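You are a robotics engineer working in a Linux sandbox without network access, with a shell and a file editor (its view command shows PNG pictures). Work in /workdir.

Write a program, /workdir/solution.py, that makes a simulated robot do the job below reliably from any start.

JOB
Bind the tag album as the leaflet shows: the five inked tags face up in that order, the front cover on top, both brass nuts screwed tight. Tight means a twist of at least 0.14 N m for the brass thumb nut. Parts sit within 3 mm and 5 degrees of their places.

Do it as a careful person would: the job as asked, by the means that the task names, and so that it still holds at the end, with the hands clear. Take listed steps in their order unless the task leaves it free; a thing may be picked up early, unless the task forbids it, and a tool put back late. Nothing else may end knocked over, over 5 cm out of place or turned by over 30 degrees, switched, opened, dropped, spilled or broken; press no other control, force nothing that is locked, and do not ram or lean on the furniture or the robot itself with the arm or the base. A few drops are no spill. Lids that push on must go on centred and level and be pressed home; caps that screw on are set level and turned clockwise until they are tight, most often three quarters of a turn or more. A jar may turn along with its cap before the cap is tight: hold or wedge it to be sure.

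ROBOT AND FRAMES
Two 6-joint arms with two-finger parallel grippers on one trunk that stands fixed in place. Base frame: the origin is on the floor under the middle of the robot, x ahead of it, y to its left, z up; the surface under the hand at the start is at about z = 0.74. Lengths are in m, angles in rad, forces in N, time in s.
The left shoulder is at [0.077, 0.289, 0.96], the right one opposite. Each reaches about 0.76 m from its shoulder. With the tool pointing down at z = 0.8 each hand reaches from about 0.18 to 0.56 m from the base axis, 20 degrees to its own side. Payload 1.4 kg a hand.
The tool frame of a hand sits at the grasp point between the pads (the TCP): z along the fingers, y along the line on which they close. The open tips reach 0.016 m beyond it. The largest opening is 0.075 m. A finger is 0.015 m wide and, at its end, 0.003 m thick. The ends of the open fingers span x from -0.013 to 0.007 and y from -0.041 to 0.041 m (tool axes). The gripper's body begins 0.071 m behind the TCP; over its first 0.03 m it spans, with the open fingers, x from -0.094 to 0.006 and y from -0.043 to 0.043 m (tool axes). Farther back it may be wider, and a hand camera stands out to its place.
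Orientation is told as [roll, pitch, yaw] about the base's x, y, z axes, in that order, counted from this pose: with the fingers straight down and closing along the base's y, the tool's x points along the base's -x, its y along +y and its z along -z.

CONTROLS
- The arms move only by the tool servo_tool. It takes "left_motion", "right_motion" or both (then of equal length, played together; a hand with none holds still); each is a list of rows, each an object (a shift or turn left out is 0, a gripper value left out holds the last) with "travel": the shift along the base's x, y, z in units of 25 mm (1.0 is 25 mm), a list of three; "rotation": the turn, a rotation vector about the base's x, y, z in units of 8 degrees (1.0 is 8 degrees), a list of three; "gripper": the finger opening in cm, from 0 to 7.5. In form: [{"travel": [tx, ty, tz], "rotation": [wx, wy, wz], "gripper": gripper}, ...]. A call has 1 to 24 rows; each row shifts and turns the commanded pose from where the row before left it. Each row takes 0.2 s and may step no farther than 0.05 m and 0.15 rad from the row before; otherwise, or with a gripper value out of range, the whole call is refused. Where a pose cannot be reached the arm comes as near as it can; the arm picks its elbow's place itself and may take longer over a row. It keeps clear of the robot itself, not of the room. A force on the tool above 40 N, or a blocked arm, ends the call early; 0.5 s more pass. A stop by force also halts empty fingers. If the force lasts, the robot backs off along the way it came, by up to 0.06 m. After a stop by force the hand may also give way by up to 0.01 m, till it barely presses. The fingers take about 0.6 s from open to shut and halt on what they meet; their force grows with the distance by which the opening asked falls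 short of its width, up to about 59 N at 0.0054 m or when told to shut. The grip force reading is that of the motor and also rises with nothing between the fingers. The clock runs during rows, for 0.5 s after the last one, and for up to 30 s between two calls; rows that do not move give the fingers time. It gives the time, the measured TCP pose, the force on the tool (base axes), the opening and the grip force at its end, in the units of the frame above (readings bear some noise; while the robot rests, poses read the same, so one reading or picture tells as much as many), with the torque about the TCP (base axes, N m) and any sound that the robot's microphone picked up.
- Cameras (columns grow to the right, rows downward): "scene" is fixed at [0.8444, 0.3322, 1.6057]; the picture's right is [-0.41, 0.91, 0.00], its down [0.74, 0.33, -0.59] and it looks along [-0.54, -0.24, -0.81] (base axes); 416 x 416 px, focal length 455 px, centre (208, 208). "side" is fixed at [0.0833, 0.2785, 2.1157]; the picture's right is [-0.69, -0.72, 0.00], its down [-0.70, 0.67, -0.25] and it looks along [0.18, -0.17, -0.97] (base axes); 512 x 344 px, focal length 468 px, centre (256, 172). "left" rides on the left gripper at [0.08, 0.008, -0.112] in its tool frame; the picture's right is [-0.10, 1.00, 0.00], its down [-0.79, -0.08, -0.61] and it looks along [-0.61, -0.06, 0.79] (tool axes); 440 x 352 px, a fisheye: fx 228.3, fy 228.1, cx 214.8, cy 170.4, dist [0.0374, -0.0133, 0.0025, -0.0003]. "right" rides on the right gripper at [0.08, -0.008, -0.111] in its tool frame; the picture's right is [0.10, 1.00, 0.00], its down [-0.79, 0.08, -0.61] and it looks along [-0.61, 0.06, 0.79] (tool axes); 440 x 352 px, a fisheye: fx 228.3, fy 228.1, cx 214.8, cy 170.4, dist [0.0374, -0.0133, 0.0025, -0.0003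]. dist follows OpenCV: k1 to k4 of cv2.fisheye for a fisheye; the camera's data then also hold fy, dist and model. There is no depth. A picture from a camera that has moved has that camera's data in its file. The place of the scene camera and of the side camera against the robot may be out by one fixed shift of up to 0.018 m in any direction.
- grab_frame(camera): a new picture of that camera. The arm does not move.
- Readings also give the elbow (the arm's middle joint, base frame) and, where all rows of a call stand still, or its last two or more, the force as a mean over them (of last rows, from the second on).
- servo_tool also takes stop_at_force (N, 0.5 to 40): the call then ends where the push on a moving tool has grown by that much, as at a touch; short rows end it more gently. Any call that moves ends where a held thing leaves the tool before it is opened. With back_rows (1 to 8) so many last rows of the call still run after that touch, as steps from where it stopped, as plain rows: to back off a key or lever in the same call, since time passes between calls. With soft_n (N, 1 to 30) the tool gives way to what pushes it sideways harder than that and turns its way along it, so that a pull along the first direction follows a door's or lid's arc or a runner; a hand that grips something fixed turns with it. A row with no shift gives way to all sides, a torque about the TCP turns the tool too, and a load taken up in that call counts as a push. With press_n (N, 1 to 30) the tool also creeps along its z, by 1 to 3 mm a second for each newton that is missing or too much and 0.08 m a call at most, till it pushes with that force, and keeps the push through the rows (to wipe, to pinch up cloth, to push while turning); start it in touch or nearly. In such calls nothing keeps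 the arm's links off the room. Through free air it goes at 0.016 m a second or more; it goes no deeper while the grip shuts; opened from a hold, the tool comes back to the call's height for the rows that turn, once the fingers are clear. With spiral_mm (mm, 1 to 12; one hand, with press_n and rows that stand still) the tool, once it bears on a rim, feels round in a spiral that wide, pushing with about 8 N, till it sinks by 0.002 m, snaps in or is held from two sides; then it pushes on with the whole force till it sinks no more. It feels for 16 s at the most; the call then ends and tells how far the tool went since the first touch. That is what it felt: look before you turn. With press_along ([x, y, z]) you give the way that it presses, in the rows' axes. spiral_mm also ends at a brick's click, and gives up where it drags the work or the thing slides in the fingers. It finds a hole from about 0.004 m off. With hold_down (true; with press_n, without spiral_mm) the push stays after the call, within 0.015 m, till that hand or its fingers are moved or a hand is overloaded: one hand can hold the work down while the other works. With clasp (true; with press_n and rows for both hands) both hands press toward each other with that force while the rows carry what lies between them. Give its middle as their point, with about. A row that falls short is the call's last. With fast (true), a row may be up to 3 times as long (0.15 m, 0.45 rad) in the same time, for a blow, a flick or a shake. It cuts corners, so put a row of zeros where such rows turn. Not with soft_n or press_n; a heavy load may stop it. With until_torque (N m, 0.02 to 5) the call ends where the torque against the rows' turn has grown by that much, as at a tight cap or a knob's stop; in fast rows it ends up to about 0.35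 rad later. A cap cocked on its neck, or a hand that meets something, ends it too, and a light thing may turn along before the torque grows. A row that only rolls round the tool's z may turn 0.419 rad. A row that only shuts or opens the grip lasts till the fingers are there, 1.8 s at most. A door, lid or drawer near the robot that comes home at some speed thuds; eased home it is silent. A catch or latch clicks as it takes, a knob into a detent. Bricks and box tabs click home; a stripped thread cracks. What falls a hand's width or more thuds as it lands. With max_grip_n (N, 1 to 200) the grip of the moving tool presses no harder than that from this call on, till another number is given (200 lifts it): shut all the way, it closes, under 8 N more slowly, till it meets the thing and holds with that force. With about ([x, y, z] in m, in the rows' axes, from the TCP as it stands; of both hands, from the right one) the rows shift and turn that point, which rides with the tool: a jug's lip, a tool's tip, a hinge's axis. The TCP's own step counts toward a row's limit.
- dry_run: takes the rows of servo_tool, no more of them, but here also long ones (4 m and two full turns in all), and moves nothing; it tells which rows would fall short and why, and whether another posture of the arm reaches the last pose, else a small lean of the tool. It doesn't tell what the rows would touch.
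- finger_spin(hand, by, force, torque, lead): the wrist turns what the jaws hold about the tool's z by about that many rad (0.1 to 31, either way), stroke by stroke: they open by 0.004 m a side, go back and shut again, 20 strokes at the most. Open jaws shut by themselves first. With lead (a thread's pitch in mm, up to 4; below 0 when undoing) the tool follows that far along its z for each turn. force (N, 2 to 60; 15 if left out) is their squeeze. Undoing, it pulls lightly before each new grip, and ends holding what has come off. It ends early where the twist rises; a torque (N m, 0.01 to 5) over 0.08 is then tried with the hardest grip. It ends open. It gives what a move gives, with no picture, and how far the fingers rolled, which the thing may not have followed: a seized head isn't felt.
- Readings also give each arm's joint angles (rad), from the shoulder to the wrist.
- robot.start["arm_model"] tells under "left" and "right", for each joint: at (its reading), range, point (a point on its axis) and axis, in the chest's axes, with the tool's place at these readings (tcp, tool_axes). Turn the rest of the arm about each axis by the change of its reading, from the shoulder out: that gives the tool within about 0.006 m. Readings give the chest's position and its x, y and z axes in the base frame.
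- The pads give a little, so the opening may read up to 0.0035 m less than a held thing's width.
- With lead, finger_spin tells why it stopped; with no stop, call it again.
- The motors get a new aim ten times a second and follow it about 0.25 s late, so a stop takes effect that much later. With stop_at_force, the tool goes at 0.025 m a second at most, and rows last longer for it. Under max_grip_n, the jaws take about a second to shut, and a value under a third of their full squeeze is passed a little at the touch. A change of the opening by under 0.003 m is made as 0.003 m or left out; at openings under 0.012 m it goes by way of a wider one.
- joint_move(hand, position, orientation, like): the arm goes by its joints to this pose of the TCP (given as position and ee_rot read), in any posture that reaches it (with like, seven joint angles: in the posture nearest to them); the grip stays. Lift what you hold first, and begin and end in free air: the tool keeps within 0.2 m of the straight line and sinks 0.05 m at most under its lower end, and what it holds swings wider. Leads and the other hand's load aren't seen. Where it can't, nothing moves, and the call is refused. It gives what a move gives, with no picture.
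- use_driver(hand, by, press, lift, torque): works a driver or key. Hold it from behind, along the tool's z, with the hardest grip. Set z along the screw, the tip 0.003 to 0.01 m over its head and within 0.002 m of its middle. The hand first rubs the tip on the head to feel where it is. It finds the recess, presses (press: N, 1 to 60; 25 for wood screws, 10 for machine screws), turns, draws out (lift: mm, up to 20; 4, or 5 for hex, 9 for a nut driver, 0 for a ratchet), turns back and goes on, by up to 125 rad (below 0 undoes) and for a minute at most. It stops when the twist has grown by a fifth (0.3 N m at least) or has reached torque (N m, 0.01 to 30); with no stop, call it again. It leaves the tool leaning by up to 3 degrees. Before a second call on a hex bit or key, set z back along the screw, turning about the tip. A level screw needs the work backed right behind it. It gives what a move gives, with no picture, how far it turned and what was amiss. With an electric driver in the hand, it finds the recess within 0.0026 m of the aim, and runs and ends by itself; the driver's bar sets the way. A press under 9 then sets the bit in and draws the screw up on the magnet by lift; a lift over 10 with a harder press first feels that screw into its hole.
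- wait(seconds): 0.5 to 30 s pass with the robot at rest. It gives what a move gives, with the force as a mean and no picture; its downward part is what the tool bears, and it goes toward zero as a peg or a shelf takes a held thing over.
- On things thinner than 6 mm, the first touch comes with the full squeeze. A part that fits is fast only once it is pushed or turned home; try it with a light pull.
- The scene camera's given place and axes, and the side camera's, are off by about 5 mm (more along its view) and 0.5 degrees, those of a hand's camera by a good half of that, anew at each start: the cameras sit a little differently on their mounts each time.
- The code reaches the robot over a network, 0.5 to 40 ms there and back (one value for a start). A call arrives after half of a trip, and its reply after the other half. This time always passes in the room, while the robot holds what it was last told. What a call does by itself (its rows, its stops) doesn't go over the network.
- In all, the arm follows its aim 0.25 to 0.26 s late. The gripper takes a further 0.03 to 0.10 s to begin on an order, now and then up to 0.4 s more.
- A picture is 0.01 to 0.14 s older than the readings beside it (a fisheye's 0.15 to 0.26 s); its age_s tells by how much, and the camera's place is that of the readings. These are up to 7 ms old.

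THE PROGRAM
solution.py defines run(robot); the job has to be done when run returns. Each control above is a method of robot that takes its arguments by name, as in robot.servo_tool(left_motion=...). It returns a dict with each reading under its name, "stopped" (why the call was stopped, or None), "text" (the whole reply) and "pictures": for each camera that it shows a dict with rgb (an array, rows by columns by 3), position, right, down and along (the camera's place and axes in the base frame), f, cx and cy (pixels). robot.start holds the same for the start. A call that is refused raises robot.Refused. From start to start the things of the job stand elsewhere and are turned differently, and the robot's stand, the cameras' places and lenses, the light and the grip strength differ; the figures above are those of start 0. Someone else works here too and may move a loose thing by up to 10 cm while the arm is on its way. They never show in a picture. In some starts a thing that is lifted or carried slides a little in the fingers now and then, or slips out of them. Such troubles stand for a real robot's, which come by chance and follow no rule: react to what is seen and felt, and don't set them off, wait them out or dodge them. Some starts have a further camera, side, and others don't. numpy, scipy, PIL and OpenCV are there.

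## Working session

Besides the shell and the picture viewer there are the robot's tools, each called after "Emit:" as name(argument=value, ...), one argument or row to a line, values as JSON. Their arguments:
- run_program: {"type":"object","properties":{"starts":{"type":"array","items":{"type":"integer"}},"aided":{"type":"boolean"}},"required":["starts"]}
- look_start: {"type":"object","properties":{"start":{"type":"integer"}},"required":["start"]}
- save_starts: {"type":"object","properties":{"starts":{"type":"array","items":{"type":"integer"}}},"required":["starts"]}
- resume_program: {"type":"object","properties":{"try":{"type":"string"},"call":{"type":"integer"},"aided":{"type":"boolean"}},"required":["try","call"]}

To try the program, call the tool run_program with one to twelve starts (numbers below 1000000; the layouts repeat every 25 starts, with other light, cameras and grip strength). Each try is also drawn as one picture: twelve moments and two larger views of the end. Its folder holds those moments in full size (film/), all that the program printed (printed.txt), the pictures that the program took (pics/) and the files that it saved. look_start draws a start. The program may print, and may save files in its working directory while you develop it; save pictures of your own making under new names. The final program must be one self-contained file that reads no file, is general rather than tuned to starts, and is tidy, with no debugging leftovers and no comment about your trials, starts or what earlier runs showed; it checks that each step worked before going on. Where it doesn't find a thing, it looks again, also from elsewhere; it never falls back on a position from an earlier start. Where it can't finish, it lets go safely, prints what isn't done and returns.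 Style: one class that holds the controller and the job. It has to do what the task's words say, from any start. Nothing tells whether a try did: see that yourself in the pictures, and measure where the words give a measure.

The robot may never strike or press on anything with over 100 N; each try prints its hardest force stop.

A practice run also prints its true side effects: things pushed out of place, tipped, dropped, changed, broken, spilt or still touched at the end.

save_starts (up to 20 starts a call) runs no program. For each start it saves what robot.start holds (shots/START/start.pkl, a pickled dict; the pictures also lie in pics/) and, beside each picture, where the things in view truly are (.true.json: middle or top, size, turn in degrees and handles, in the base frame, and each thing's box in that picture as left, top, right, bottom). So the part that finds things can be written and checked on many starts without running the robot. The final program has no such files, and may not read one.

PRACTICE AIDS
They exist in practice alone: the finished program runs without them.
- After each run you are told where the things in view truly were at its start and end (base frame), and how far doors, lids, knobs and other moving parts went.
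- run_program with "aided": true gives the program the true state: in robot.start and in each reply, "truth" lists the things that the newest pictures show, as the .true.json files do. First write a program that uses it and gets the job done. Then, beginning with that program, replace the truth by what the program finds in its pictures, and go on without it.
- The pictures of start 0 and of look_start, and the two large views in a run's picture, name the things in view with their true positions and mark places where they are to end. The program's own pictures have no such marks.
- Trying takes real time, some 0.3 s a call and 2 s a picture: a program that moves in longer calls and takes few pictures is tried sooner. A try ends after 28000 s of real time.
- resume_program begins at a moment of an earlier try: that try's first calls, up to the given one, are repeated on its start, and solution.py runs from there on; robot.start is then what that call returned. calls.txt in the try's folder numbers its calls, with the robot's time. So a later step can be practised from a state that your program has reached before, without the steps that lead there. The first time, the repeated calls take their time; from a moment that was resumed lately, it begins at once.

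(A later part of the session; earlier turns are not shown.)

Emit:
run_program(
  starts=[3,5,7,9,11,12,13,14,16,24],
  aided=true,
)

```text
start 3: the program ran to its end; ended at 742 s after 456 calls; force stops 0; side effects: none; picture: runs/036_start3/film.png
truly, at the start (base frame, m): album back middle [0.485, 0.03, 0.755], turned -139.0 degrees; blue album tag middle [0.35, 0.269, 0.757], turned -92.0 degrees; green album tag middle [0.488, 0.263, 0.757], turned -92.0 degrees; yellow album tag middle [0.346, 0.183, 0.757], turned -92.0 degrees; orange album tag middle [0.353, 0.355, 0.757], turned -92.0 degrees; pink album tag middle [0.365, -0.101, 0.757], turned -96.0 degrees; album front cover middle [0.355, -0.186, 0.758], turned -96.0 degrees; brass thumb nut middle [0.475, -0.119, 0.754], turned 84.0 degrees; brass thumb nut middle [0.468, -0.188, 0.754], turned 84.0 degrees; album tag board middle [0.412, 0.267, 0.748], turned -92.0 degrees; album cover board middle [0.417, -0.193, 0.748], turned -96.0 degrees; album leaflet middle [0.736, 0.136, 0.873], turned -96.0 degrees
truly, at the end (base frame, m): album back middle [0.38, -0.026, 0.755], turned -96.0 degrees; blue album tag middle [0.388, -0.039, 0.747], turned -96.0 degrees; green album tag middle [0.488, 0.263, 0.757], turned -92.0 degrees; yellow album tag middle [0.346, 0.183, 0.757], turned -92.0 degrees; orange album tag middle [0.353, 0.355, 0.757], turned -92.0 degrees; pink album tag middle [0.365, -0.107, 0.757], turned -96.0 degrees; album front cover middle [0.356, -0.192, 0.758], turned -96.0 degrees; brass thumb nut middle [0.475, -0.124, 0.754], turned 84.0 degrees; brass thumb nut middle [0.468, -0.194, 0.754], turned 84.0 degrees; album tag board middle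 [0.412, 0.267, 0.748], turned -92.0 degrees; album cover board middle [0.418, -0.199, 0.748], turned -96.0 degrees
Mishap: dropped blue tag.
Mishap: the right arm stopped early (stopped in row 6 (right hand): the held thing left the tool; the commanded pose is now the measured one).
Mishap: the blue tag does not lie level.
Mishap: the album back is no longer where it was.
Mishap: the album back is nowhere to be seen.
Mishap: the album back is nowhere to be seen.
Mishap: the album back is nowhere to be seen.
Mishap: the album back is nowhere to be seen.
Mishap: the album back is nowhere to be seen.
Mishap: the album back is nowhere to be seen.
Not done: blue tag, green tag, yellow tag, orange tag, pink tag, front cover, first nut, second nut.
calls 457 pictures 195 cpu 60

start 5: the program ran to its end; ended at 502 s after 383 calls; force stops 0; side effects: none; picture: runs/036_start5/film.png
truly, at the start (base frame, m): album back middle [0.394, -0.055, 0.755], turned -101.0 degrees; blue album tag middle [0.348, 0.189, 0.757], turned -79.0 degrees; green album tag middle [0.483, 0.217, 0.757], turned -79.0 degrees; yellow album tag middle [0.365, 0.105, 0.757], turned -79.0 degrees; orange album tag middle [0.331, 0.274, 0.757], turned -79.0 degrees; pink album tag middle [0.37, -0.242, 0.757], turned -97.0 degrees; album front cover middle [0.36, -0.327, 0.758], turned -97.0 degrees; brass thumb nut middle [0.481, -0.261, 0.754], turned 83.0 degrees; brass thumb nut middle [0.483, -0.315, 0.754], turned 160.0 degrees; album tag board middle [0.408, 0.202, 0.748], turned -79.0 degrees; album cover board middle [0.422, -0.335, 0.748], turned -97.0 degrees; album leaflet middle [0.696, -0.079, 0.873], turned -85.0 degrees
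truly, at the end (base frame, m): album back middle [0.386, -0.044, 0.755], turned -85.0 degrees; blue album tag middle [0.385, -0.045, 0.747], turned -85.0 degrees; green album tag middle [0.385, -0.044, 0.749], turned -85.0 degrees; yellow album tag middle [0.385, -0.044, 0.752], turned -85.0 degrees; orange album tag middle [0.385, -0.045, 0.754], turned -85.0 degrees; pink album tag middle [0.385, -0.044, 0.756], turned -85.0 degrees; album front cover middle [0.385, -0.045, 0.76], turned -85.0 degrees; brass thumb nut middle [0.481, -0.261, 0.754], turned 83.0 degrees; brass thumb nut middle [0.483, -0.315, 0.754], turned 160.0 degrees; album cover board middle [0.422, -0.335, 0.748], turned -97.0 degrees; album tag board middle [0.408, 0.202, 0.748], turned -79.0 degrees
Mishap: dropped blue tag.
Mishap: dropped yellow tag.
Mishap: dropped orange tag.
Mishap: dropped pink tag.
Not done: first nut, second nut.
calls 384 pictures 171 cpu 29

start 7: the program ran to its end; ended at 742 s after 606 calls; force stops 0; side effects: none; picture: runs/036_start7/film.png
truly, at the start (base frame, m): album back middle [0.495, -0.047, 0.755], turned 106.0 degrees; blue album tag middle [0.509, 0.211, 0.757], turned -89.0 degrees; green album tag middle [0.647, 0.213, 0.757], turned -89.0 degrees; yellow album tag middle [0.51, 0.125, 0.757], turned -89.0 degrees; orange album tag middle [0.507, 0.297, 0.757], turned -89.0 degrees; pink album tag middle [0.523, -0.247, 0.757], turned -87.0 degrees; album front cover middle [0.526, -0.333, 0.758], turned -87.0 degrees; brass thumb nut middle [0.635, -0.248, 0.754], turned 93.0 degrees; brass thumb nut middle [0.638, -0.318, 0.754], turned 93.0 degrees; album cover board middle [0.588, -0.33, 0.748], turned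 -87.0 degrees
truly, at the end (base frame, m): album back middle [0.42, -0.101, 0.755], turned -93.0 degrees; blue album tag middle [0.42, -0.101, 0.747], turned -93.0 degrees; green album tag middle [0.42, -0.101, 0.749], turned -93.0 degrees; yellow album tag middle [0.42, -0.101, 0.752], turned -93.0 degrees; orange album tag middle [0.42, -0.101, 0.754], turned -93.0 degrees; pink album tag middle [0.419, -0.101, 0.756], turned -93.0 degrees; album front cover middle [0.419, -0.101, 0.76], turned -93.0 degrees; brass thumb nut middle [0.635, -0.248, 0.754], turned 93.0 degrees; brass thumb nut middle [0.638, -0.318, 0.754], turned 93.0 degrees; album cover board middle [0.588, -0.33, 0.748], turned -87.0 degrees; album tag board middle [0.571, 0.212, 0.748], turned -89.0 degrees
Mishap: dropped blue tag.
Mishap: the right arm stopped early (stopped in row 6 (right hand): the held thing left the tool; the commanded pose is now the measured one).
Mishap: dropped yellow tag.
Mishap: dropped orange tag.
Mishap: the right arm stopped early (stopped in row 7 (right hand): the held thing left the tool; the commanded pose is now the measured one).
Mishap: dropped front cover.
Not done: first nut, second nut.
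calls 607 pictures 270 cpu 37

start 9: the program ran to its end; ended at 604 s after 502 calls; force stops 0; side effects: none; picture: runs/036_start9/film.png
truly, at the start (base frame, m): album back middle [0.548, 0.065, 0.755], turned 122.0 degrees; blue album tag middle [0.457, 0.311, 0.757], turned -86.0 degrees; green album tag middle [0.595, 0.32, 0.757], turned -86.0 degrees; yellow album tag middle [0.463, 0.225, 0.757], turned -86.0 degrees; orange album tag middle [0.451, 0.397, 0.757], turned -86.0 degrees; pink album tag middle [0.468, -0.114, 0.757], turned -108.0 degrees; album front cover middle [0.441, -0.195, 0.758], turned -108.0 degrees; brass thumb nut middle [0.572, -0.154, 0.754], turned 72.0 degrees; brass thumb nut middle [0.551, -0.221, 0.754], turned 72.0 degrees; album tag board middle [0.519, 0.315, 0.748], turned -86.0 degrees; album cover board middle [0.5, -0.215, 0.748], turned -108.0 degrees
truly, at the end (base frame, m): album back middle [0.386, 0.06, 0.755], turned -92.0 degrees; blue album tag middle [0.385, 0.06, 0.747], turned -92.0 degrees; green album tag middle [0.385, 0.06, 0.749], turned -92.0 degrees; yellow album tag middle [0.386, 0.06, 0.752], turned -92.0 degrees; orange album tag middle [0.386, 0.061, 0.754], turned -92.0 degrees; pink album tag middle [0.386, 0.061, 0.756], turned -92.0 degrees; album front cover middle [0.386, 0.06, 0.76], turned -92.0 degrees; brass thumb nut middle [0.572, -0.154, 0.754], turned 72.0 degrees; brass thumb nut middle [0.551, -0.221, 0.754], turned 72.0 degrees; album cover board middle [0.5, -0.215, 0.748], turned -108.0 degrees; album tag board middle [0.519, 0.315, 0.748], turned -86.0 degrees
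Mishap: dropped blue tag.
Mishap: the left arm stopped early (stopped in row 8 (left hand): the held thing left the tool; the commanded pose is now the measured one).
Mishap: dropped green tag.
Mishap: dropped yellow tag.
Mishap: dropped orange tag.
Not done: first nut, second nut.
calls 503 pictures 223 cpu 33

start 11: the program ran to its end; ended at 666 s after 480 calls; force stops 1, the hardest at 40 N; side effects: none; picture: runs/036_start11/film.png
truly, at the start (base frame, m): album back middle [0.465, -0.083, 0.755], turned 97.0 degrees; blue album tag middle [0.342, 0.143, 0.757], turned -88.0 degrees; green album tag middle [0.48, 0.149, 0.757], turned -88.0 degrees; yellow album tag middle [0.346, 0.057, 0.757], turned -88.0 degrees; orange album tag middle [0.338, 0.229, 0.757], turned -88.0 degrees; pink album tag middle [0.348, -0.285, 0.757], turned -94.0 degrees; album front cover middle [0.342, -0.371, 0.758], turned -94.0 degrees; brass thumb nut middle [0.446, -0.294, 0.754], turned 54.0 degrees; brass thumb nut middle [0.455, -0.368, 0.754], turned 86.0 degrees; album cover board middle [0.404, -0.375, 0.748], turned -94.0 degrees; album tag board middle [0.404, 0.146, 0.748], turned -88.0 degrees; album leaflet middle [0.699, -0.141, 0.873], turned -102.0 degrees
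truly, at the end (base frame, m): album back middle [0.403, -0.039, 0.755], turned -102.0 degrees; blue album tag middle [0.403, -0.039, 0.747], turned -102.0 degrees; green album tag middle [0.404, -0.039, 0.751], turned -101.0 degrees; yellow album tag middle [0.39, -0.123, 0.741], turned -93.0 degrees; orange album tag middle [0.378, 0.015, 0.749], turned -94.0 degrees; pink album tag middle [0.348, -0.285, 0.757], turned -94.0 degrees; album front cover middle [0.342, -0.371, 0.758], turned -94.0 degrees; brass thumb nut middle [0.446, -0.294, 0.754], turned 54.0 degrees; brass thumb nut middle [0.455, -0.368, 0.754], turned 86.0 degrees; album cover board middle [0.404, -0.375, 0.748], turned -94.0 degrees; album tag board middle [0.404, 0.147, 0.748], turned -88.0 degrees; album leaflet middle [0.699, -0.141, 0.873], turned -102.0 degrees
Mishap: dropped green tag.
Mishap: the right arm stopped early (stopped in row 4 (right hand): the held thing left the tool; the commanded pose is now the measured one).
Mishap: dropped yellow tag.
Mishap: the left arm stopped early (stopped in row 1 (left hand): the force on the tool passed its limit at 40 N (the readings are from after the stop); the commanded pose is now the measured one).
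Mishap: the album back is no longer where it was.
Mishap: the album back is no longer where it was.
Mishap: the right arm stopped early (stopped in row 7 (right hand): the held thing left the tool; the commanded pose is now the measured one).
Mishap: the right arm stopped early (stopped in row 8 (right hand): the held thing left the tool; the commanded pose is now the measured one).
Mishap: the fingers missed the album back.
Mishap: the fingers missed the album back.
Mishap: the hand does not come to rest at the orange tag.
Mishap: the fingers missed the album back.
Mishap: the fingers missed the album back.
Not done: orange tag, pink tag, front cover, first nut, second nut.
calls 481 pictures 200 cpu 38

start 12: the program ran to its end; ended at 687 s after 511 calls; force stops 0; side effects: none; picture: runs/036_start12/film.png
truly, at the start (base frame, m): album back middle [0.46, -0.042, 0.755], turned 89.0 degrees; blue album tag middle [0.342, 0.168, 0.757], turned -86.0 degrees; green album tag middle [0.479, 0.177, 0.757], turned -86.0 degrees; yellow album tag middle [0.347, 0.082, 0.757], turned -86.0 degrees; orange album tag middle [0.336, 0.253, 0.757], turned -86.0 degrees; pink album tag middle [0.35, -0.239, 0.757], turned -89.0 degrees; album front cover middle [0.351, -0.325, 0.758], turned -89.0 degrees; brass thumb nut middle [0.473, -0.26, 0.754], turned 125.0 degrees; brass thumb nut middle [0.467, -0.3, 0.754], turned 167.0 degrees; album cover board middle [0.413, -0.324, 0.748], turned -89.0 degrees; album tag board middle [0.403, 0.172, 0.748], turned -86.0 degrees; album leaflet middle [0.689, -0.032, 0.873], turned -89.0 degrees
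truly, at the end (base frame, m): album back middle [0.372, -0.02, 0.755], turned -88.0 degrees; blue album tag middle [0.372, -0.02, 0.747], turned -88.0 degrees; green album tag middle [0.372, -0.02, 0.749], turned -88.0 degrees; yellow album tag middle [0.372, -0.02, 0.752], turned -88.0 degrees; orange album tag middle [0.372, -0.02, 0.754], turned -88.0 degrees; pink album tag middle [0.373, -0.02, 0.756], turned -88.0 degrees; album front cover middle [0.362, -0.033, 0.76], turned -88.0 degrees; brass thumb nut middle [0.473, -0.26, 0.754], turned 125.0 degrees; brass thumb nut middle [0.467, -0.3, 0.754], turned 167.0 degrees; album cover board middle [0.413, -0.324, 0.748], turned -89.0 degrees; album tag board middle [0.403, 0.172, 0.748], turned -86.0 degrees
Mishap: dropped blue tag.
Mishap: dropped orange tag.
Mishap: dropped pink tag.
Mishap: dropped front cover.
Mishap: the album back is not where it was.
Mishap: the album back is not where it was.
Mishap: the album back is not where it was.
Mishap: the right arm stopped early (stopped in row 11 (right hand): the held thing left the tool; the commanded pose is now the measured one).
Mishap: the album back is not where it was.
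Mishap: the fingers missed the front cover.
Not done: first nut, second nut.
calls 512 pictures 219 cpu 40

start 13: the program ran to its end; ended at 881 s after 580 calls; force stops 0; side effects: none; picture: runs/036_start13/film.png
truly, at the start (base frame, m): album back middle [0.465, -0.056, 0.755], turned 58.0 degrees; blue album tag middle [0.401, 0.201, 0.757], turned -107.0 degrees; green album tag middle [0.533, 0.161, 0.757], turned -107.0 degrees; yellow album tag middle [0.376, 0.118, 0.757], turned -107.0 degrees; orange album tag middle [0.426, 0.283, 0.757], turned -107.0 degrees; pink album tag middle [0.439, -0.218, 0.757], turned -100.0 degrees; album front cover middle [0.423, -0.303, 0.758], turned -100.0 degrees; brass thumb nut middle [0.562, -0.264, 0.754], turned 156.0 degrees; brass thumb nut middle [0.535, -0.313, 0.754], turned 80.0 degrees; album cover board middle [0.484, -0.314, 0.748], turned -100.0 degrees; album tag board middle [0.46, 0.183, 0.748], turned -107.0 degrees
truly, at the end (base frame, m): album back middle [0.38, -0.064, 0.755], turned -85.0 degrees; blue album tag middle [0.381, -0.076, 0.747], turned -85.0 degrees; green album tag middle [0.379, -0.079, 0.75], turned -86.0 degrees; yellow album tag middle [0.38, -0.082, 0.752], turned -85.0 degrees; orange album tag middle [0.374, -0.084, 0.754], turned -85.0 degrees; pink album tag middle [0.439, -0.218, 0.757], turned -100.0 degrees; album front cover middle [0.423, -0.303, 0.758], turned -100.0 degrees; brass thumb nut middle [0.562, -0.264, 0.754], turned 156.0 degrees; brass thumb nut middle [0.535, -0.313, 0.754], turned 80.0 degrees; album cover board middle [0.484, -0.314, 0.748], turned -100.0 degrees; album tag board middle [0.46, 0.183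, 0.748], turned -107.0 degrees
Mishap: dropped green tag.
Mishap: the album back is no longer where it was.
Mishap: the album back is no longer where it was.
Mishap: the right arm stopped early (stopped in row 7 (right hand): the held thing left the tool; the commanded pose is now the measured one).
Mishap: dropped orange tag.
Mishap: the orange tag does not lie flat on the album.
Mishap: the album back is no longer where it was.
Mishap: the album back is nowhere to be seen.
Mishap: the album back is nowhere to be seen.
Mishap: the album back is nowhere to be seen.
Mishap: the album back is nowhere to be seen.
Mishap: the album back is nowhere to be seen.
Mishap: the album back is nowhere to be seen.
Mishap: the album back is nowhere to be seen.
Not done: orange tag, pink tag, front cover, first nut, second nut.
calls 581 pictures 250 cpu 55

start 14: the program ran to its end; ended at 723 s after 601 calls; force stops 0; side effects: none; picture: runs/036_start14/film.png
truly, at the start (base frame, m): album back middle [0.526, 0.09, 0.755], turned 90.0 degrees; blue album tag middle [0.477, 0.358, 0.757], turned -85.0 degrees; green album tag middle [0.614, 0.371, 0.757], turned -85.0 degrees; yellow album tag middle [0.485, 0.273, 0.757], turned -85.0 degrees; orange album tag middle [0.468, 0.444, 0.757], turned -85.0 degrees; pink album tag middle [0.461, -0.098, 0.757], turned -91.0 degrees; album front cover middle [0.459, -0.184, 0.758], turned -91.0 degrees; brass thumb nut middle [0.572, -0.106, 0.754], turned 89.0 degrees; brass thumb nut middle [0.571, -0.176, 0.754], turned 89.0 degrees; album cover board middle [0.521, -0.185, 0.748], turned -91.0 degrees; album tag board middle [0.538, 0.364, 0.748], turned -85.0 degrees
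truly, at the end (base frame, m): album back middle [0.379, 0.022, 0.755], turned -89.0 degrees; blue album tag middle [0.379, 0.021, 0.747], turned -89.0 degrees; green album tag middle [0.379, 0.021, 0.749], turned -89.0 degrees; yellow album tag middle [0.379, 0.021, 0.752], turned -89.0 degrees; orange album tag middle [0.379, 0.021, 0.754], turned -89.0 degrees; pink album tag middle [0.379, 0.022, 0.756], turned -89.0 degrees; album front cover middle [0.379, 0.021, 0.76], turned -89.0 degrees; brass thumb nut middle [0.573, -0.106, 0.754], turned 89.0 degrees; brass thumb nut middle [0.571, -0.176, 0.754], turned 89.0 degrees; album tag board middle [0.538, 0.364, 0.748], turned -85.0 degrees; album cover board middle [0.521, -0.185, 0.748], turned -91.0 degrees
Mishap: dropped blue tag.
Mishap: the left arm stopped early (stopped in row 7 (left hand): the held thing left the tool; the commanded pose is now the measured one).
Mishap: dropped green tag.
Mishap: dropped yellow tag.
Mishap: dropped pink tag.
Not done: first nut, second nut.
calls 602 pictures 270 cpu 34

start 16: the program ran to its end; ended at 789 s after 581 calls; force stops 0; side effects: none; picture: runs/036_start16/film.png
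truly, at the start (base frame, m): album back middle [0.314, -0.032, 0.755], turned -13.0 degrees; blue album tag middle [0.298, 0.26, 0.757], turned -116.0 degrees; green album tag middle [0.421, 0.198, 0.757], turned -116.0 degrees; yellow album tag middle [0.259, 0.183, 0.757], turned -116.0 degrees; orange album tag middle [0.336, 0.337, 0.757], turned -116.0 degrees; pink album tag middle [0.32, -0.182, 0.757], turned -86.0 degrees; album front cover middle [0.327, -0.268, 0.758], turned -86.0 degrees; brass thumb nut middle [0.432, -0.18, 0.754], turned 94.0 degrees; brass thumb nut middle [0.437, -0.25, 0.754], turned 94.0 degrees; album tag board middle [0.353, 0.232, 0.748], turned -116.0 degrees; album cover board middle [0.388, -0.264, 0.748], turned -86.0 degrees; album leaflet middle [0.661, -0.107, 0.873], turned -95.0 degrees
truly, at the end (base frame, m): album back middle [0.376, -0.036, 0.755], turned -95.0 degrees; blue album tag middle [0.377, -0.036, 0.747], turned -95.0 degrees; green album tag middle [0.377, -0.035, 0.75], turned -95.0 degrees; yellow album tag middle [0.371, -0.067, 0.751], turned -106.0 degrees; orange album tag middle [0.373, -0.098, 0.747], turned -94.0 degrees; pink album tag middle [0.32, -0.182, 0.757], turned -86.0 degrees; album front cover middle [0.327, -0.268, 0.758], turned -86.0 degrees; brass thumb nut middle [0.432, -0.18, 0.754], turned 94.0 degrees; brass thumb nut middle [0.437, -0.25, 0.754], turned 94.0 degrees; album cover board middle [0.388, -0.264, 0.748], turned -86.0 degrees; album tag board middle [0.353, 0.232, 0.748], turned -116.0 degrees; album leaflet middle [0.661, -0.107, 0.873], turned -95.0 degrees
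Mishap: dropped green tag.
Mishap: dropped yellow tag.
Mishap: dropped orange tag.
Mishap: the album back is no longer where it was.
Mishap: the album back is no longer where it was.
Mishap: the right arm stopped early (stopped in row 7 (right hand): the held thing left the tool; the commanded pose is now the measured one).
Mishap: the album back is not where it was.
Mishap: the album back is no longer where it was.
Mishap: the hand does not come to rest at the album back.
Mishap: the hand does not come to rest at the album back.
Mishap: the album back is not where it was.
Mishap: the right arm stopped early (stopped in row 5 (right hand): the held thing left the tool; the commanded pose is now the measured one).
Not done: orange tag, pink tag, front cover, first nut, second nut.
calls 582 pictures 251 cpu 41

start 24: the program ran to its end; ended at 497 s after 389 calls; force stops 0; side effects: none; picture: runs/036_start24/film.png
truly, at the start (base frame, m): album back middle [0.438, 0.072, 0.755], turned -42.0 degrees; blue album tag middle [0.448, 0.354, 0.757], turned -91.0 degrees; green album tag middle [0.586, 0.352, 0.757], turned -91.0 degrees; yellow album tag middle [0.447, 0.268, 0.757], turned -91.0 degrees; orange album tag middle [0.45, 0.44, 0.757], turned -91.0 degrees; pink album tag middle [0.441, -0.067, 0.757], turned -87.0 degrees; album front cover middle [0.445, -0.153, 0.758], turned -87.0 degrees; brass thumb nut middle [0.553, -0.067, 0.754], turned 93.0 degrees; brass thumb nut middle [0.557, -0.137, 0.754], turned 93.0 degrees; album tag board middle [0.51, 0.353, 0.748], turned -91.0 degrees; album cover board middle [0.507, -0.15, 0.748], turned -87.0 degrees
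truly, at the end (base frame, m): album back middle [0.39, 0.053, 0.755], turned -82.0 degrees; blue album tag middle [0.391, 0.053, 0.747], turned -82.0 degrees; green album tag middle [0.39, 0.053, 0.749], turned -82.0 degrees; yellow album tag middle [0.39, 0.053, 0.752], turned -82.0 degrees; orange album tag middle [0.39, 0.053, 0.754], turned -82.0 degrees; pink album tag middle [0.39, 0.053, 0.756], turned -82.0 degrees; album front cover middle [0.389, 0.053, 0.76], turned -82.0 degrees; brass thumb nut middle [0.553, -0.067, 0.754], turned 93.0 degrees; brass thumb nut middle [0.557, -0.137, 0.754], turned 93.0 degrees; album tag board middle [0.51, 0.353, 0.748], turned -91.0 degrees; album cover board middle [0.507, -0.15, 0.748], turned -87.0 degrees
Mishap: dropped blue tag.
Mishap: dropped green tag.
Mishap: the left arm stopped early (stopped in row 6 (left hand): the held thing left the tool; the commanded pose is now the measured one).
Mishap: dropped pink tag.
Mishap: dropped front cover.
Not done: first nut, second nut.
calls 390 pictures 172 cpu 29
```

```bash
cd /workdir && ls && wc -l src/*.py && cat src/00_head.py src/10_move.py
```

```text
a10.py
a11.py
a12.py
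a13.py
a2.py
a3.py
a4.py
a5.py
a6.py
a7.py
a8.py
a9.py
built.py
c1.pkl
c1.py
c2.py
c3.pkl
c3.py
c4.py
c5.py
c6.py
c7.py
cam.py
col.pkl
col2.pkl
cv1.py
d1.py
d2.py
d3.py
d3a.err
d3b.err
d4.py
devh.py
devlog.py
dv.py
e1.py
ev.py
exp10.py
exp11.py
exp12.py
exp13.py
exp14.py
exp15.py
exp16.py
exp17.py
exp18.py
exp19.py
exp2.py
exp20.py
exp21.py
exp22.py
exp3.py
exp4.py
exp5.py
exp6.py
exp7.py
exp8.py
exp9.py
f1.py
f2.py
f3.py
full.py
g1.py
g2.py
g3.py
j1.py
j2.py
k1.py
k2.py
kin.py
l1.py
l2.py
l3.py
l4.pkl
l4.py
layouts.pkl
lf.py
m1.py
m2.py
m3.py
mk.py
mont.py
n1.py
n2.pkl
n2.py
n3.py
n4.py
n5.py
n5_c.pkl
n5_o.pkl
nut1.pkl
nut2.pkl
o1.py
p1.py
pics
plot.py
q1.py
r1.pkl
r2.pkl
runs
s1.py
s2.py
shots
solution.py
src
src_v1
src_v2
src_v3
src_v4
src_v5
src_v6
start0
t1.py
t2.py
t3.py
t4.py
t5.py
t6.py
tr.py
tr2.py
u1.py
u2.py
v
vm.py
vw.py
  211 src/00_head.py
  208 src/10_move.py
  341 src/20_see.py
  146 src/30_find.py
  490 src/40_job.py
 1396 total
"""Binds the tag album: five tags and the front cover onto the posts, then both nuts.

The arms' readings are too rough for the posts, so the hand's camera guides every
approach.  Parts are found by colour and shape; a Kalman filter then fits their outlines
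to the edges in each picture and so tracks the parts and the error of the arm's joints.
One arm works at a time while the other waits aside.

Poses are 4x4 matrices.  A part's frame sits in the middle of its top face, x along
its length towards the tags' eyelet, y towards the edge with the holes.
"""
from contextlib import suppress
from itertools import product
from types import SimpleNamespace

import cv2
import numpy as np
from scipy.ndimage import gaussian_filter1d, maximum_filter1d
from scipy.optimize import least_squares
from scipy.spatial.transform import Rotation

SIDES = {"left": 1, "right": -1}
ARM, BACK, COVER = "arm", "album back", "front cover"
TAGS = ("blue tag", "green tag", "yellow tag", "orange tag", "pink tag")  # in the leaflet's order
LEAVES = TAGS + (COVER,)
NUTS = ("first nut", "second nut")
BOARDS = {"left": "left board", "right": "right board"}

TABLE = 0.74
SLAT = 0.008  # the leaves wait on slats of this height
POSTS = np.array([[-0.034, 0.018], [0.030, 0.018]])
POST_HEIGHT = 0.025
CHAMFER = 0.0008
NUT_HEIGHT = 0.011  # from its foot to the upper rim of its head
NUT_SOCKET = 0.0037  # a nut slides this far onto its post before the thread takes
PITCH = 0.0008
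LEAF_GRIP = 18  # newtons
LEANS = (0.35, 0.45, 0.25, 0.55, 0.15, 0.05)  # how the hand may lean forward at a leaf, the best first
STROKE = 1.6  # the wrist turns a nut from this roll to its opposite
STROKE_LEAN = 0.15  # brings the wrist nearly over the nut

TIP = np.array([0.005, 0.0, 0.015])  # middle of the fingertips in the tool frame
PAD = np.array([0.002, 0.0, 0.011])  # where the pads hold a round thing best
JOINTS = [0, 1, 3, 4, 5, 6]  # the readings that belong to real joints
FRICTION = np.array([0.008, 0.032, 0.018, 0.022, 0.018, 0.015])  # first guess of how far each joint trails
SCATTER = np.array([0.002, 0.003, 0.003, 0.003, 0.002, 0.002])  # how well a joint can be stopped
STIFFNESS = np.array([80.0, 80.0, 80.0, 10.0, 10.0, 10.0])  # N m a radian
ARM_DOUBT = np.array([0.015, 0.025, 0.035, 0.04, 0.04, 0.04])  # how far a joint may be from its reading
BENT_ELBOW = 0.5
FRONT = 0.26  # the tool keeps ahead of this x
LEDGE = (0.153, 0.842, 0.042)  # x and z of the front edge of the robot's stand, and the room the camera needs from it

SURVEY = ((0.42, 0.33), (0.53, 0.36), (0.55, 0.22), (0.42, 0.18), (0.53, 0.05), (0.40, 0.02))  # spots on a hand's side
CELL = 0.002
GRID = np.stack(np.meshgrid(np.arange(0.16, 0.74, CELL), np.arange(-0.6, 0.6, CELL)), -1)

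WOOD = np.array([168.0, 128.0, 82.0])  # the table's usual colour; pictures are scaled so that it turns mid-grey
# Mean and spread of the logarithms of red to green, blue to green and green, counted from the table's colour.
COLOURS = {"wood": ((0, 0, 0), (0.04, 0.06, 0.22)),
           "grey": ((-0.25, 0.4, -0.1), (0.04, 0.06, 0.3)),
           "brown": ((0.05, 0.2, -0.7), (0.06, 0.08, 0.3)),
           "brass": ((0.01, -0.38, -0.1), (0.06, 0.14, 0.3)),
           "blue": ((-0.45, 1.0, -0.5), (0.12, 0.2, 0.4)),
           "green": ((-0.75, -0.5, -0.1), (0.16, 0.2, 0.35)),
           "yellow": ((-0.07, -0.9, 0.1), (0.07, 0.35, 0.35)),
           "orange": ((0.4, -0.7, -0.4), (0.13, 0.28, 0.35)),
           "pink": ((0.42, 0.65, -0.4), (0.17, 0.13, 0.4))}


def turn(vector):
    return cv2.Rodrigues(np.asarray(vector, float))[0]


def pose(place=(0, 0, 0), axes=None):
    result = np.eye(4)
    result[:3, 3] = place
    if axes is not None:
        result[:3, :3] = axes
    return result


def flat(x, y, z=0.0, yaw=0.0):
    return pose((x, y, z), turn((0, 0, yaw)))


def inv(a):
    return pose(-a[:3, :3].T @ a[:3, 3], a[:3, :3].T)


def apply(a, points):
    return np.asarray(points) @ a[:3, :3].T + a[:3, 3]


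def rotvec(axes):
    return Rotation.from_matrix(axes).as_rotvec()


def gap(a, b):
    """Shift and turn, in the base's axes, that take pose a to pose b."""
    return np.r_[b[:3, 3] - a[:3, 3], rotvec(b[:3, :3] @ a[:3, :3].T)]


def shifted(a, step):
    return pose(a[:3, 3] + step[:3], turn(step[3:]) @ a[:3, :3])


def raised(a, height):
    return pose(a[:3, 3] + [0, 0, height], a[:3, :3])


def yaw_of(a):
    return np.arctan2(-a[0, 1], a[1, 1])


def wrap(angle):
    return (angle + np.pi) % (2 * np.pi) - np.pi


def tool_axes(yaw=0.0, lean=0.0):
    """Fingers down, leaning forward by lean, with the whole hand turned by yaw."""
    return turn((0, 0, yaw)) @ turn((0, -lean, 0)) @ np.diag([-1.0, 1.0, -1.0])


def grip_pose(point, yaw, lean, spot=PAD):
    """Tool pose with a spot of the hand at the point."""
    axes = tool_axes(yaw, lean)
    return pose(point - axes @ spot, axes)


def tolerances(frame, *sizes):
    """Weights for misses along and about the axes of a frame."""
    return np.kron(np.eye(2), frame[:3, :3].T) / np.array(sizes)[:, None]


def rectangle(length, width, cut=0.0):
    x, y = length / 2, width / 2
    corners = [(x, cut - y), (x, y - cut), (x - cut, y), (-x, y), (-x, -y), (x - cut, -y)]
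    return np.array(corners if cut else corners[:2] + corners[3:5])


def edge_marks(outline, drop, corner=0.0, pitch=0.006):
    """Short stretches of an outline to look for: x, y, outward normal, length, side and depth of the lower edge."""
    marks = []
    for side, (a, b) in enumerate(zip(outline, np.roll(outline, -1, 0))):
        size = np.linalg.norm(b - a)
        along, span = (b - a) / size, size - 2 * corner
        count = max(1, round(span / pitch))
        marks += [[*(a + along * (corner + span * (i + 0.5) / count)), along[1], -along[0], span / count, side, drop]
                  for i in range(count)]
    return np.array(marks)


def make_shapes():
    """What each part looks like.

    level is the height of its top where it waits.  mixes of red, green and blue fall across its edge from the inside
    out.  It counts as found with a likeness of colour and outline, and a support of its marks by edges, above these.
    slide is how it may shift in the fingers.
    """
    def shape(outline, thickness, level, colour, mixes, marks, likeness=0.5, support=0.64,
              slide=(0.01, 0.002, 0.005, 0.08, 0.15, 0.05)):
        return SimpleNamespace(outline=outline, width=np.ptp(outline[:, 1]), thickness=thickness, level=TABLE + level,
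                               colour=colour, mixes=np.array(mixes, np.float32), marks=marks, likeness=likeness,
                               support=support, slide=np.array(slide))

    tag, plate, board = rectangle(0.108, 0.054, 0.008), rectangle(0.114, 0.058), rectangle(0.26, 0.26)
    emblem_marks = edge_marks(rectangle(0.0306, 0.0306)[::-1] - [0, 0.01], -0.0006, 0.003)
    emblem_marks[:, 5] += 4
    rim = 0.0095 * np.array([(np.cos(a), np.sin(a)) for a in np.arange(24) * np.pi / 12])
    rim_marks = edge_marks(rim, 0.0074)
    rim_marks[:, 5] //= 3
    inks = ([(-1.3, 0, 0.65)], [(-0.7, 1.2, -0.5)], [(0, 1, -0.65), (0.25, 0.6, -0.85)],
            [(1.3, -1, 0), (0.9, -0.2, -0.7)], [(0.8, -1.2, 0.4)])
    shapes = {name: shape(tag, 0.0024, 0.0104 + SLAT, name.split()[0], ink, edge_marks(tag, 0, 0.002))
              for name, ink in zip(TAGS, inks)}
    shapes[COVER] = shape(plate, 0.0048, 0.0128 + SLAT, "brown", [(-0.4, -0.5, 0), (1, 0, -1)],
                          np.vstack([edge_marks(plate, 0.0048, 0.004), emblem_marks]), likeness=0.33)
    shapes[BACK] = shape(plate, 0.0058, 0.0058, "brown", [(-0.6, -0.3, 0)], edge_marks(plate, 0.0058, 0.004))
    for name in BOARDS.values():
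        shapes[name] = shape(board, 0.008, 0.008, "grey", [(-1.3, 0, 0.65)], edge_marks(board, 0.008, 0.005, 0.0125),
                             likeness=0.33, support=0.55)
    for name in NUTS:
        shapes[name] = shape(rim, 0.0074, 0.008 + NUT_HEIGHT, "brass", [(0.2, 0.35, -0.65)], rim_marks,
                             likeness=0.6, support=0.8, slide=(0, 0.001, 0.005, 0, 0, 0))
    return shapes


SHAPES = make_shapes()
SLOTS = {name: slice(6 * i, 6 * i + 6) for i, name in enumerate((ARM, *SHAPES))}


class AlbumBinder:
    def __init__(self, robot):
        self.robot = robot
        self.reading = robot.start
        self.arms = {hand: self.make_arm(hand) for hand in SIDES}
        self.arm = self.arms["right"]  # the arm at work
        self.places = {}  # pose of each tracked part: in the world, or on its carrier
        self.carriers = {}  # the arm for the part that it holds, the album's back for what is on the posts
        self.hints = {}  # where the parts that are not tracked were last seen
        self.spread = np.zeros((6 * len(SLOTS),) * 2)  # joint covariance of the arm's error and the places
        self.doubt(ARM, ARM_DOUBT)
        self.dice = np.random.default_rng(0)
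        self.origin = None  # how the part in the fingers was taken
        self.handled = set()  # leaves that the fingers have gone for; they may lie anyhow
        self.misjudged = 0.0  # how much higher over the posts the held part seems than it is
        self.stack = []  # leaves on the posts
        self.turned = {}  # for each nut on a post, how far it has been turned
        self.twists = {nut: [] for nut in NUTS}  # the torques read on the way
        self.felt = {nut: 0 for nut in NUTS}  # in how many grips it has been felt tight
        self.press = 14.0  # how hard the hand bears down on a nut, so that the album does not turn with it

    # ------------------------------------------------------------------ arms

    def make_arm(self, hand):
        model = self.robot.start["arm_model"][hand]
        chest = pose(self.reading["chest position"], turn(rotvec(np.transpose(self.reading["chest axes"]))))
        axes = np.array(model["axis"])[JOINTS]
        tool = self.read_pose(hand)
        return SimpleNamespace(
            hand=hand, zero=np.array(model["at"])[JOINTS], limits=np.array(model["range"])[JOINTS],
            points=apply(chest, model["point"])[JOINTS],
            axes=axes / np.linalg.norm(axes, axis=1)[:, None] @ chest[:3, :3].T,
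            rest=chest @ pose(model["tcp"], turn(rotvec(np.transpose(model["tool_axes"])))),
            mount=inv(tool) @ self.camera_pose(self.robot.start["pictures"][hand]),
            angles=np.array(self.reading[hand + "_joint angles"])[JOINTS],
            offset=np.zeros(6),  # true joint angles less the read ones
            usual_offset=np.zeros(6),  # the same at the end of the last step that went well
            lag=np.array([-FRICTION, FRICTION]),  # command less reading after a move down, and after one up
            command=tool, known=(None, None), woods=[])

    def read(self, quantity):
        return self.reading[f"{self.arm.hand}_{quantity}"]

    def read_pose(self, hand):
        axes = Rotation.from_euler("xyz", self.reading[hand + "_ee_rot"]).as_matrix() @ tool_axes()
        return pose(self.reading[hand + "_position"], axes)

    def forward(self, angles):
        """Tool pose at these joint angles, and its Jacobian in the base's axes."""
        arm, chain, axes, points = self.arm, np.eye(4), [], []
        if not np.array_equal(angles, arm.known[0]):
            for axis, point, angle in zip(arm.axes, arm.points, angles - arm.zero):
                axes.append(chain[:3, :3] @ axis)
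                points.append(apply(chain, point))
                spin = turn(axis * angle)
                chain = chain @ pose(point - spin @ point, spin)
            tool = chain @ arm.rest
            arm.known = angles.copy(), (tool, np.vstack([np.cross(axes, tool[:3, 3] - points).T, np.transpose(axes)]))
        return arm.known[1]

    def tool(self, angles=None):
        """Where the tool truly is at the present or the given readings, as far as the pictures have shown."""
        return self.forward((self.arm.angles if angles is None else angles) + self.arm.offset)[0].copy()

    def jacobian(self):
        return self.forward(self.arm.angles + self.arm.offset)[1]

    def heading(self, point):
        x, y = point[:2] - self.arm.points[0, :2]
        return np.arctan2(y, x)

    def distance(self, hand, point):
        return np.linalg.norm(point[:2] - self.arms[hand].points[0, :2])

    def nearest(self, point):
        return min(SIDES, key=lambda hand: self.distance(hand, point))

    def leeway(self, angles):
        """How far these readings are from a joint's end, a straight elbow and the robot's body; 1 leaves room to correct."""
        tool, limits = self.forward(angles)[0], self.arm.limits
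        camera = (tool @ self.arm.mount)[[0, 2], 3]
        body = min(tool[0, 3] - FRONT, np.linalg.norm(np.maximum(camera - LEDGE[:2], 0)) - LEDGE[2])
        joints = min((angles - limits[:, 0]).min(), (limits[:, 1] - angles).min())
        return min((joints - 0.05) / 0.06, (angles[2] - BENT_ELBOW) / 0.15, body / 0.008)

    def solve(self, goal, near=None):
        """Joint readings at which the tool truly is at the goal, or None where that is out of easy reach."""
        arm, heading = self.arm, self.heading(goal[:3, 3])
        sense = np.sign(arm.axes[0, 2])
        usual = np.array([sense * heading, 0.5, 1.4, 1.1, 1.57, -sense * wrap(yaw_of(goal) - heading)])
        angles = usual if near is None else near
        for _ in range(30):
            tool, jacobian = self.forward(angles + arm.offset)
            miss = gap(tool, goal)
            if np.abs(miss).max() < 1e-6:
                return angles if self.leeway(angles) > 0 else None
            step = np.linalg.solve(jacobian.T @ jacobian + 1e-6 * np.eye(6), jacobian.T @ miss)
            angles = angles + step / max(1, np.abs(step).max() / 0.3)
        return None

    def reaches(self, *goals):
        """Whether the arm gets to these poses from above, with some room to correct."""
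        solutions = (self.solve(raised(goal, height)) for goal in goals for height in (0, 0.06))
        return all(angles is not None and self.leeway(angles) > 1 for angles in solutions)

    def note(self, reply):
        """Takes in new readings; after a move the joints, and a part in the fingers, are known less well."""
        self.reading = reply
        angles = np.array(self.read("joint angles"))[JOINTS]
        moved, self.arm.angles = np.abs(angles - self.arm.angles), angles
        self.doubt(ARM, min(moved.max(), 0.004) + 0.02 * moved + 0.005 * moved.max(), keep=True)
        if self.held():
            self.doubt(self.held(), min(moved.max(), 0.2) * SHAPES[self.held()].slide, keep=True)

    def send(self, commands, grip=None, **options):
        """Plays commanded poses as rows, cutting up any step that is too long for one."""
        arm, rows = self.arm, []
        moving = commands[0] is not arm.command
        for command in commands:
            step = gap(arm.command, command)
            count = 1 + int(max(np.linalg.norm(step[:3]) / 0.048, np.linalg.norm(step[3:]) / 0.145))
            rows += [{"travel": (step[:3] / count / 0.025).tolist(),
                      "rotation": (step[3:] / count / np.radians(8)).tolist()}] * count
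            arm.command = command
        if grip is not None:
            rows[0] = dict(rows[0], gripper=100 * grip)
        for first in range(0, len(rows), 24):
            self.note(self.robot.servo_tool(**{arm.hand + "_motion": rows[first:first + 24]}, **options))
            if self.reading["stopped"] or moving and "out of reach" in self.reading["text"]:
                arm.command = self.read_pose(arm.hand)
                if self.held() and "left the tool" in self.reading["text"]:
                    self.forget(self.held())
                raise RuntimeError(f"the {arm.hand} arm stopped early ({self.reading['stopped'] or 'out of reach'})")

    def follow(self, path, grip=None, press=0.0):
        """Takes the joints through these readings, leading each by its friction.

        They come to rest at the end, or with press keep bearing down by about that many newtons.
        """
        arm = self.arm
        steps = np.diff([arm.angles, *path], axis=0)
        slack = arm.lag.mean(0)
        aims = path + np.where(np.abs(steps) > 1e-6, np.where(steps > 0, arm.lag[1], arm.lag[0]), slack)
        if press:
            aims = aims - [press * self.forward(angles)[1][2] / STIFFNESS for angles in path]
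        aims = [*aims, aims[-1], aims[-1]] + ([] if press else [path[-1] + slack])
        self.send([self.forward(aim)[0] for aim in aims], grip)
        run = steps[-4:].sum(0)
        rate = 0.4 * np.clip(np.abs(run) / 0.008, 0, 1) * (run * steps[-1] > 0) * (not press)
        arm.lag[(run > 0).astype(int), range(6)] += rate * np.clip(path[-1] - arm.angles, -0.02, 0.02)
        lead = np.clip((arm.lag[1] - arm.lag[0]) / 2, 0.3 * FRICTION, 2 * FRICTION)
        arm.lag = np.clip(arm.lag.mean(0), -0.06, 0.06) + [-lead, lead]

    def shares(self, end, pace):
        """Shares of the way to these readings, one a row, that slow down towards its end."""
        length = np.abs(end - self.arm.angles).max()
        return np.sin(np.linspace(0, np.pi / 2, 3 + int(1.5 * length / pace))[1:])

    def drive(self, end, pace, press=0.0):
        self.follow(self.arm.angles + np.outer(self.shares(end, pace), end - self.arm.angles), press=press)

    def swing(self, height, pace, press=0.0):
        """Raises or lowers the tool by the shoulder alone; the other joints stick, and so keep their aim."""
        self.drive(self.arm.angles + np.eye(6)[1] * height / self.jacobian()[2, 1], pace, press)

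    def move(self, goal, pace=0.12, grip=None, press=0.0):
        """Takes the pads along a straight line to a pose."""
        start, end = self.arm.angles, self.solve(goal)
        if end is None:
            raise RuntimeError(f"a pose is out of the {self.arm.hand} arm's reach")
        first, last, path = apply(self.tool(), PAD), apply(goal, PAD), []
        for share in self.shares(end, pace):
            angles = start + share * (end - start)
            axes = self.tool(angles)[:3, :3]
            straight = self.solve(pose(first + share * (last - first) - axes @ PAD, axes), angles)
            path.append(angles if straight is None else straight)
        self.follow(np.array(path), grip, press)

    def rise(self, height):
        """Lifts the tool: straight up where it can, else by the shoulder."""
        goal = raised(self.tool(), height)
        if self.solve(goal) is None:
            self.swing(height, 0.05)
        else:
            self.move(goal, 0.05)

    def get_clear(self):
        """Lifts the fingertips above everything on the table."""
        height = TABLE + 0.07 - apply(self.tool(), TIP)[2]
        if height > 0.01:
            self.rise(height)

    def nudge(self, goal, weights):
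        """Corrects a small miss with the joints that promise the best result: each one used adds some scatter."""
        effect, miss = weights @ self.jacobian(), weights @ gap(self.tool(), goal)
        options = []
        for used in np.array(list(product((0, 1), repeat=6)))[1:]:
            columns = effect * used
            step = np.linalg.solve(columns.T @ columns + np.eye(6) / 0.1 ** 2, columns.T @ miss)
            options.append((np.sum((columns @ step - miss) ** 2) + np.sum((columns * SCATTER) ** 2), step))
        self.drive(self.arm.angles + min(options, key=lambda option: option[0])[1], 0.02)

    def set_grip(self, opening, force=200):
        self.send([self.arm.command] * 3, opening, max_grip_n=force)
        return self.read("width")

    def restart_command(self):
        """In free air, makes the commanded pose a known one again: it drifts, and is lost when a call ends early."""
        here = self.read_pose(self.arm.hand)
        orientation = Rotation.from_matrix(here[:3, :3] @ tool_axes().T).as_euler("xyz")
        with suppress(self.robot.Refused):
            self.note(self.robot.joint_move(hand=self.arm.hand, position=here[:3, 3].tolist(),
                                            orientation=orientation.tolist(), like=list(self.read("joint angles"))))
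            self.arm.command = here
            self.arm.lag -= self.arm.lag.mean(0)

    def park(self):
        """Draws the arm in before its shoulder: clear of the other arm's work, and of walls beside the table."""
        side = SIDES[self.arm.hand]
        self.get_clear()
        self.move(pose((0.3, 0.33 * side, 0.93), tool_axes(0.2 * side, 0.1)))

    def use(self, hand):
        """Hands the work to an arm, which then has to find the parts for itself."""
        if hand != self.arm.hand:
            self.park()
            self.forget_all()
            self.arm = self.arms[hand]
```

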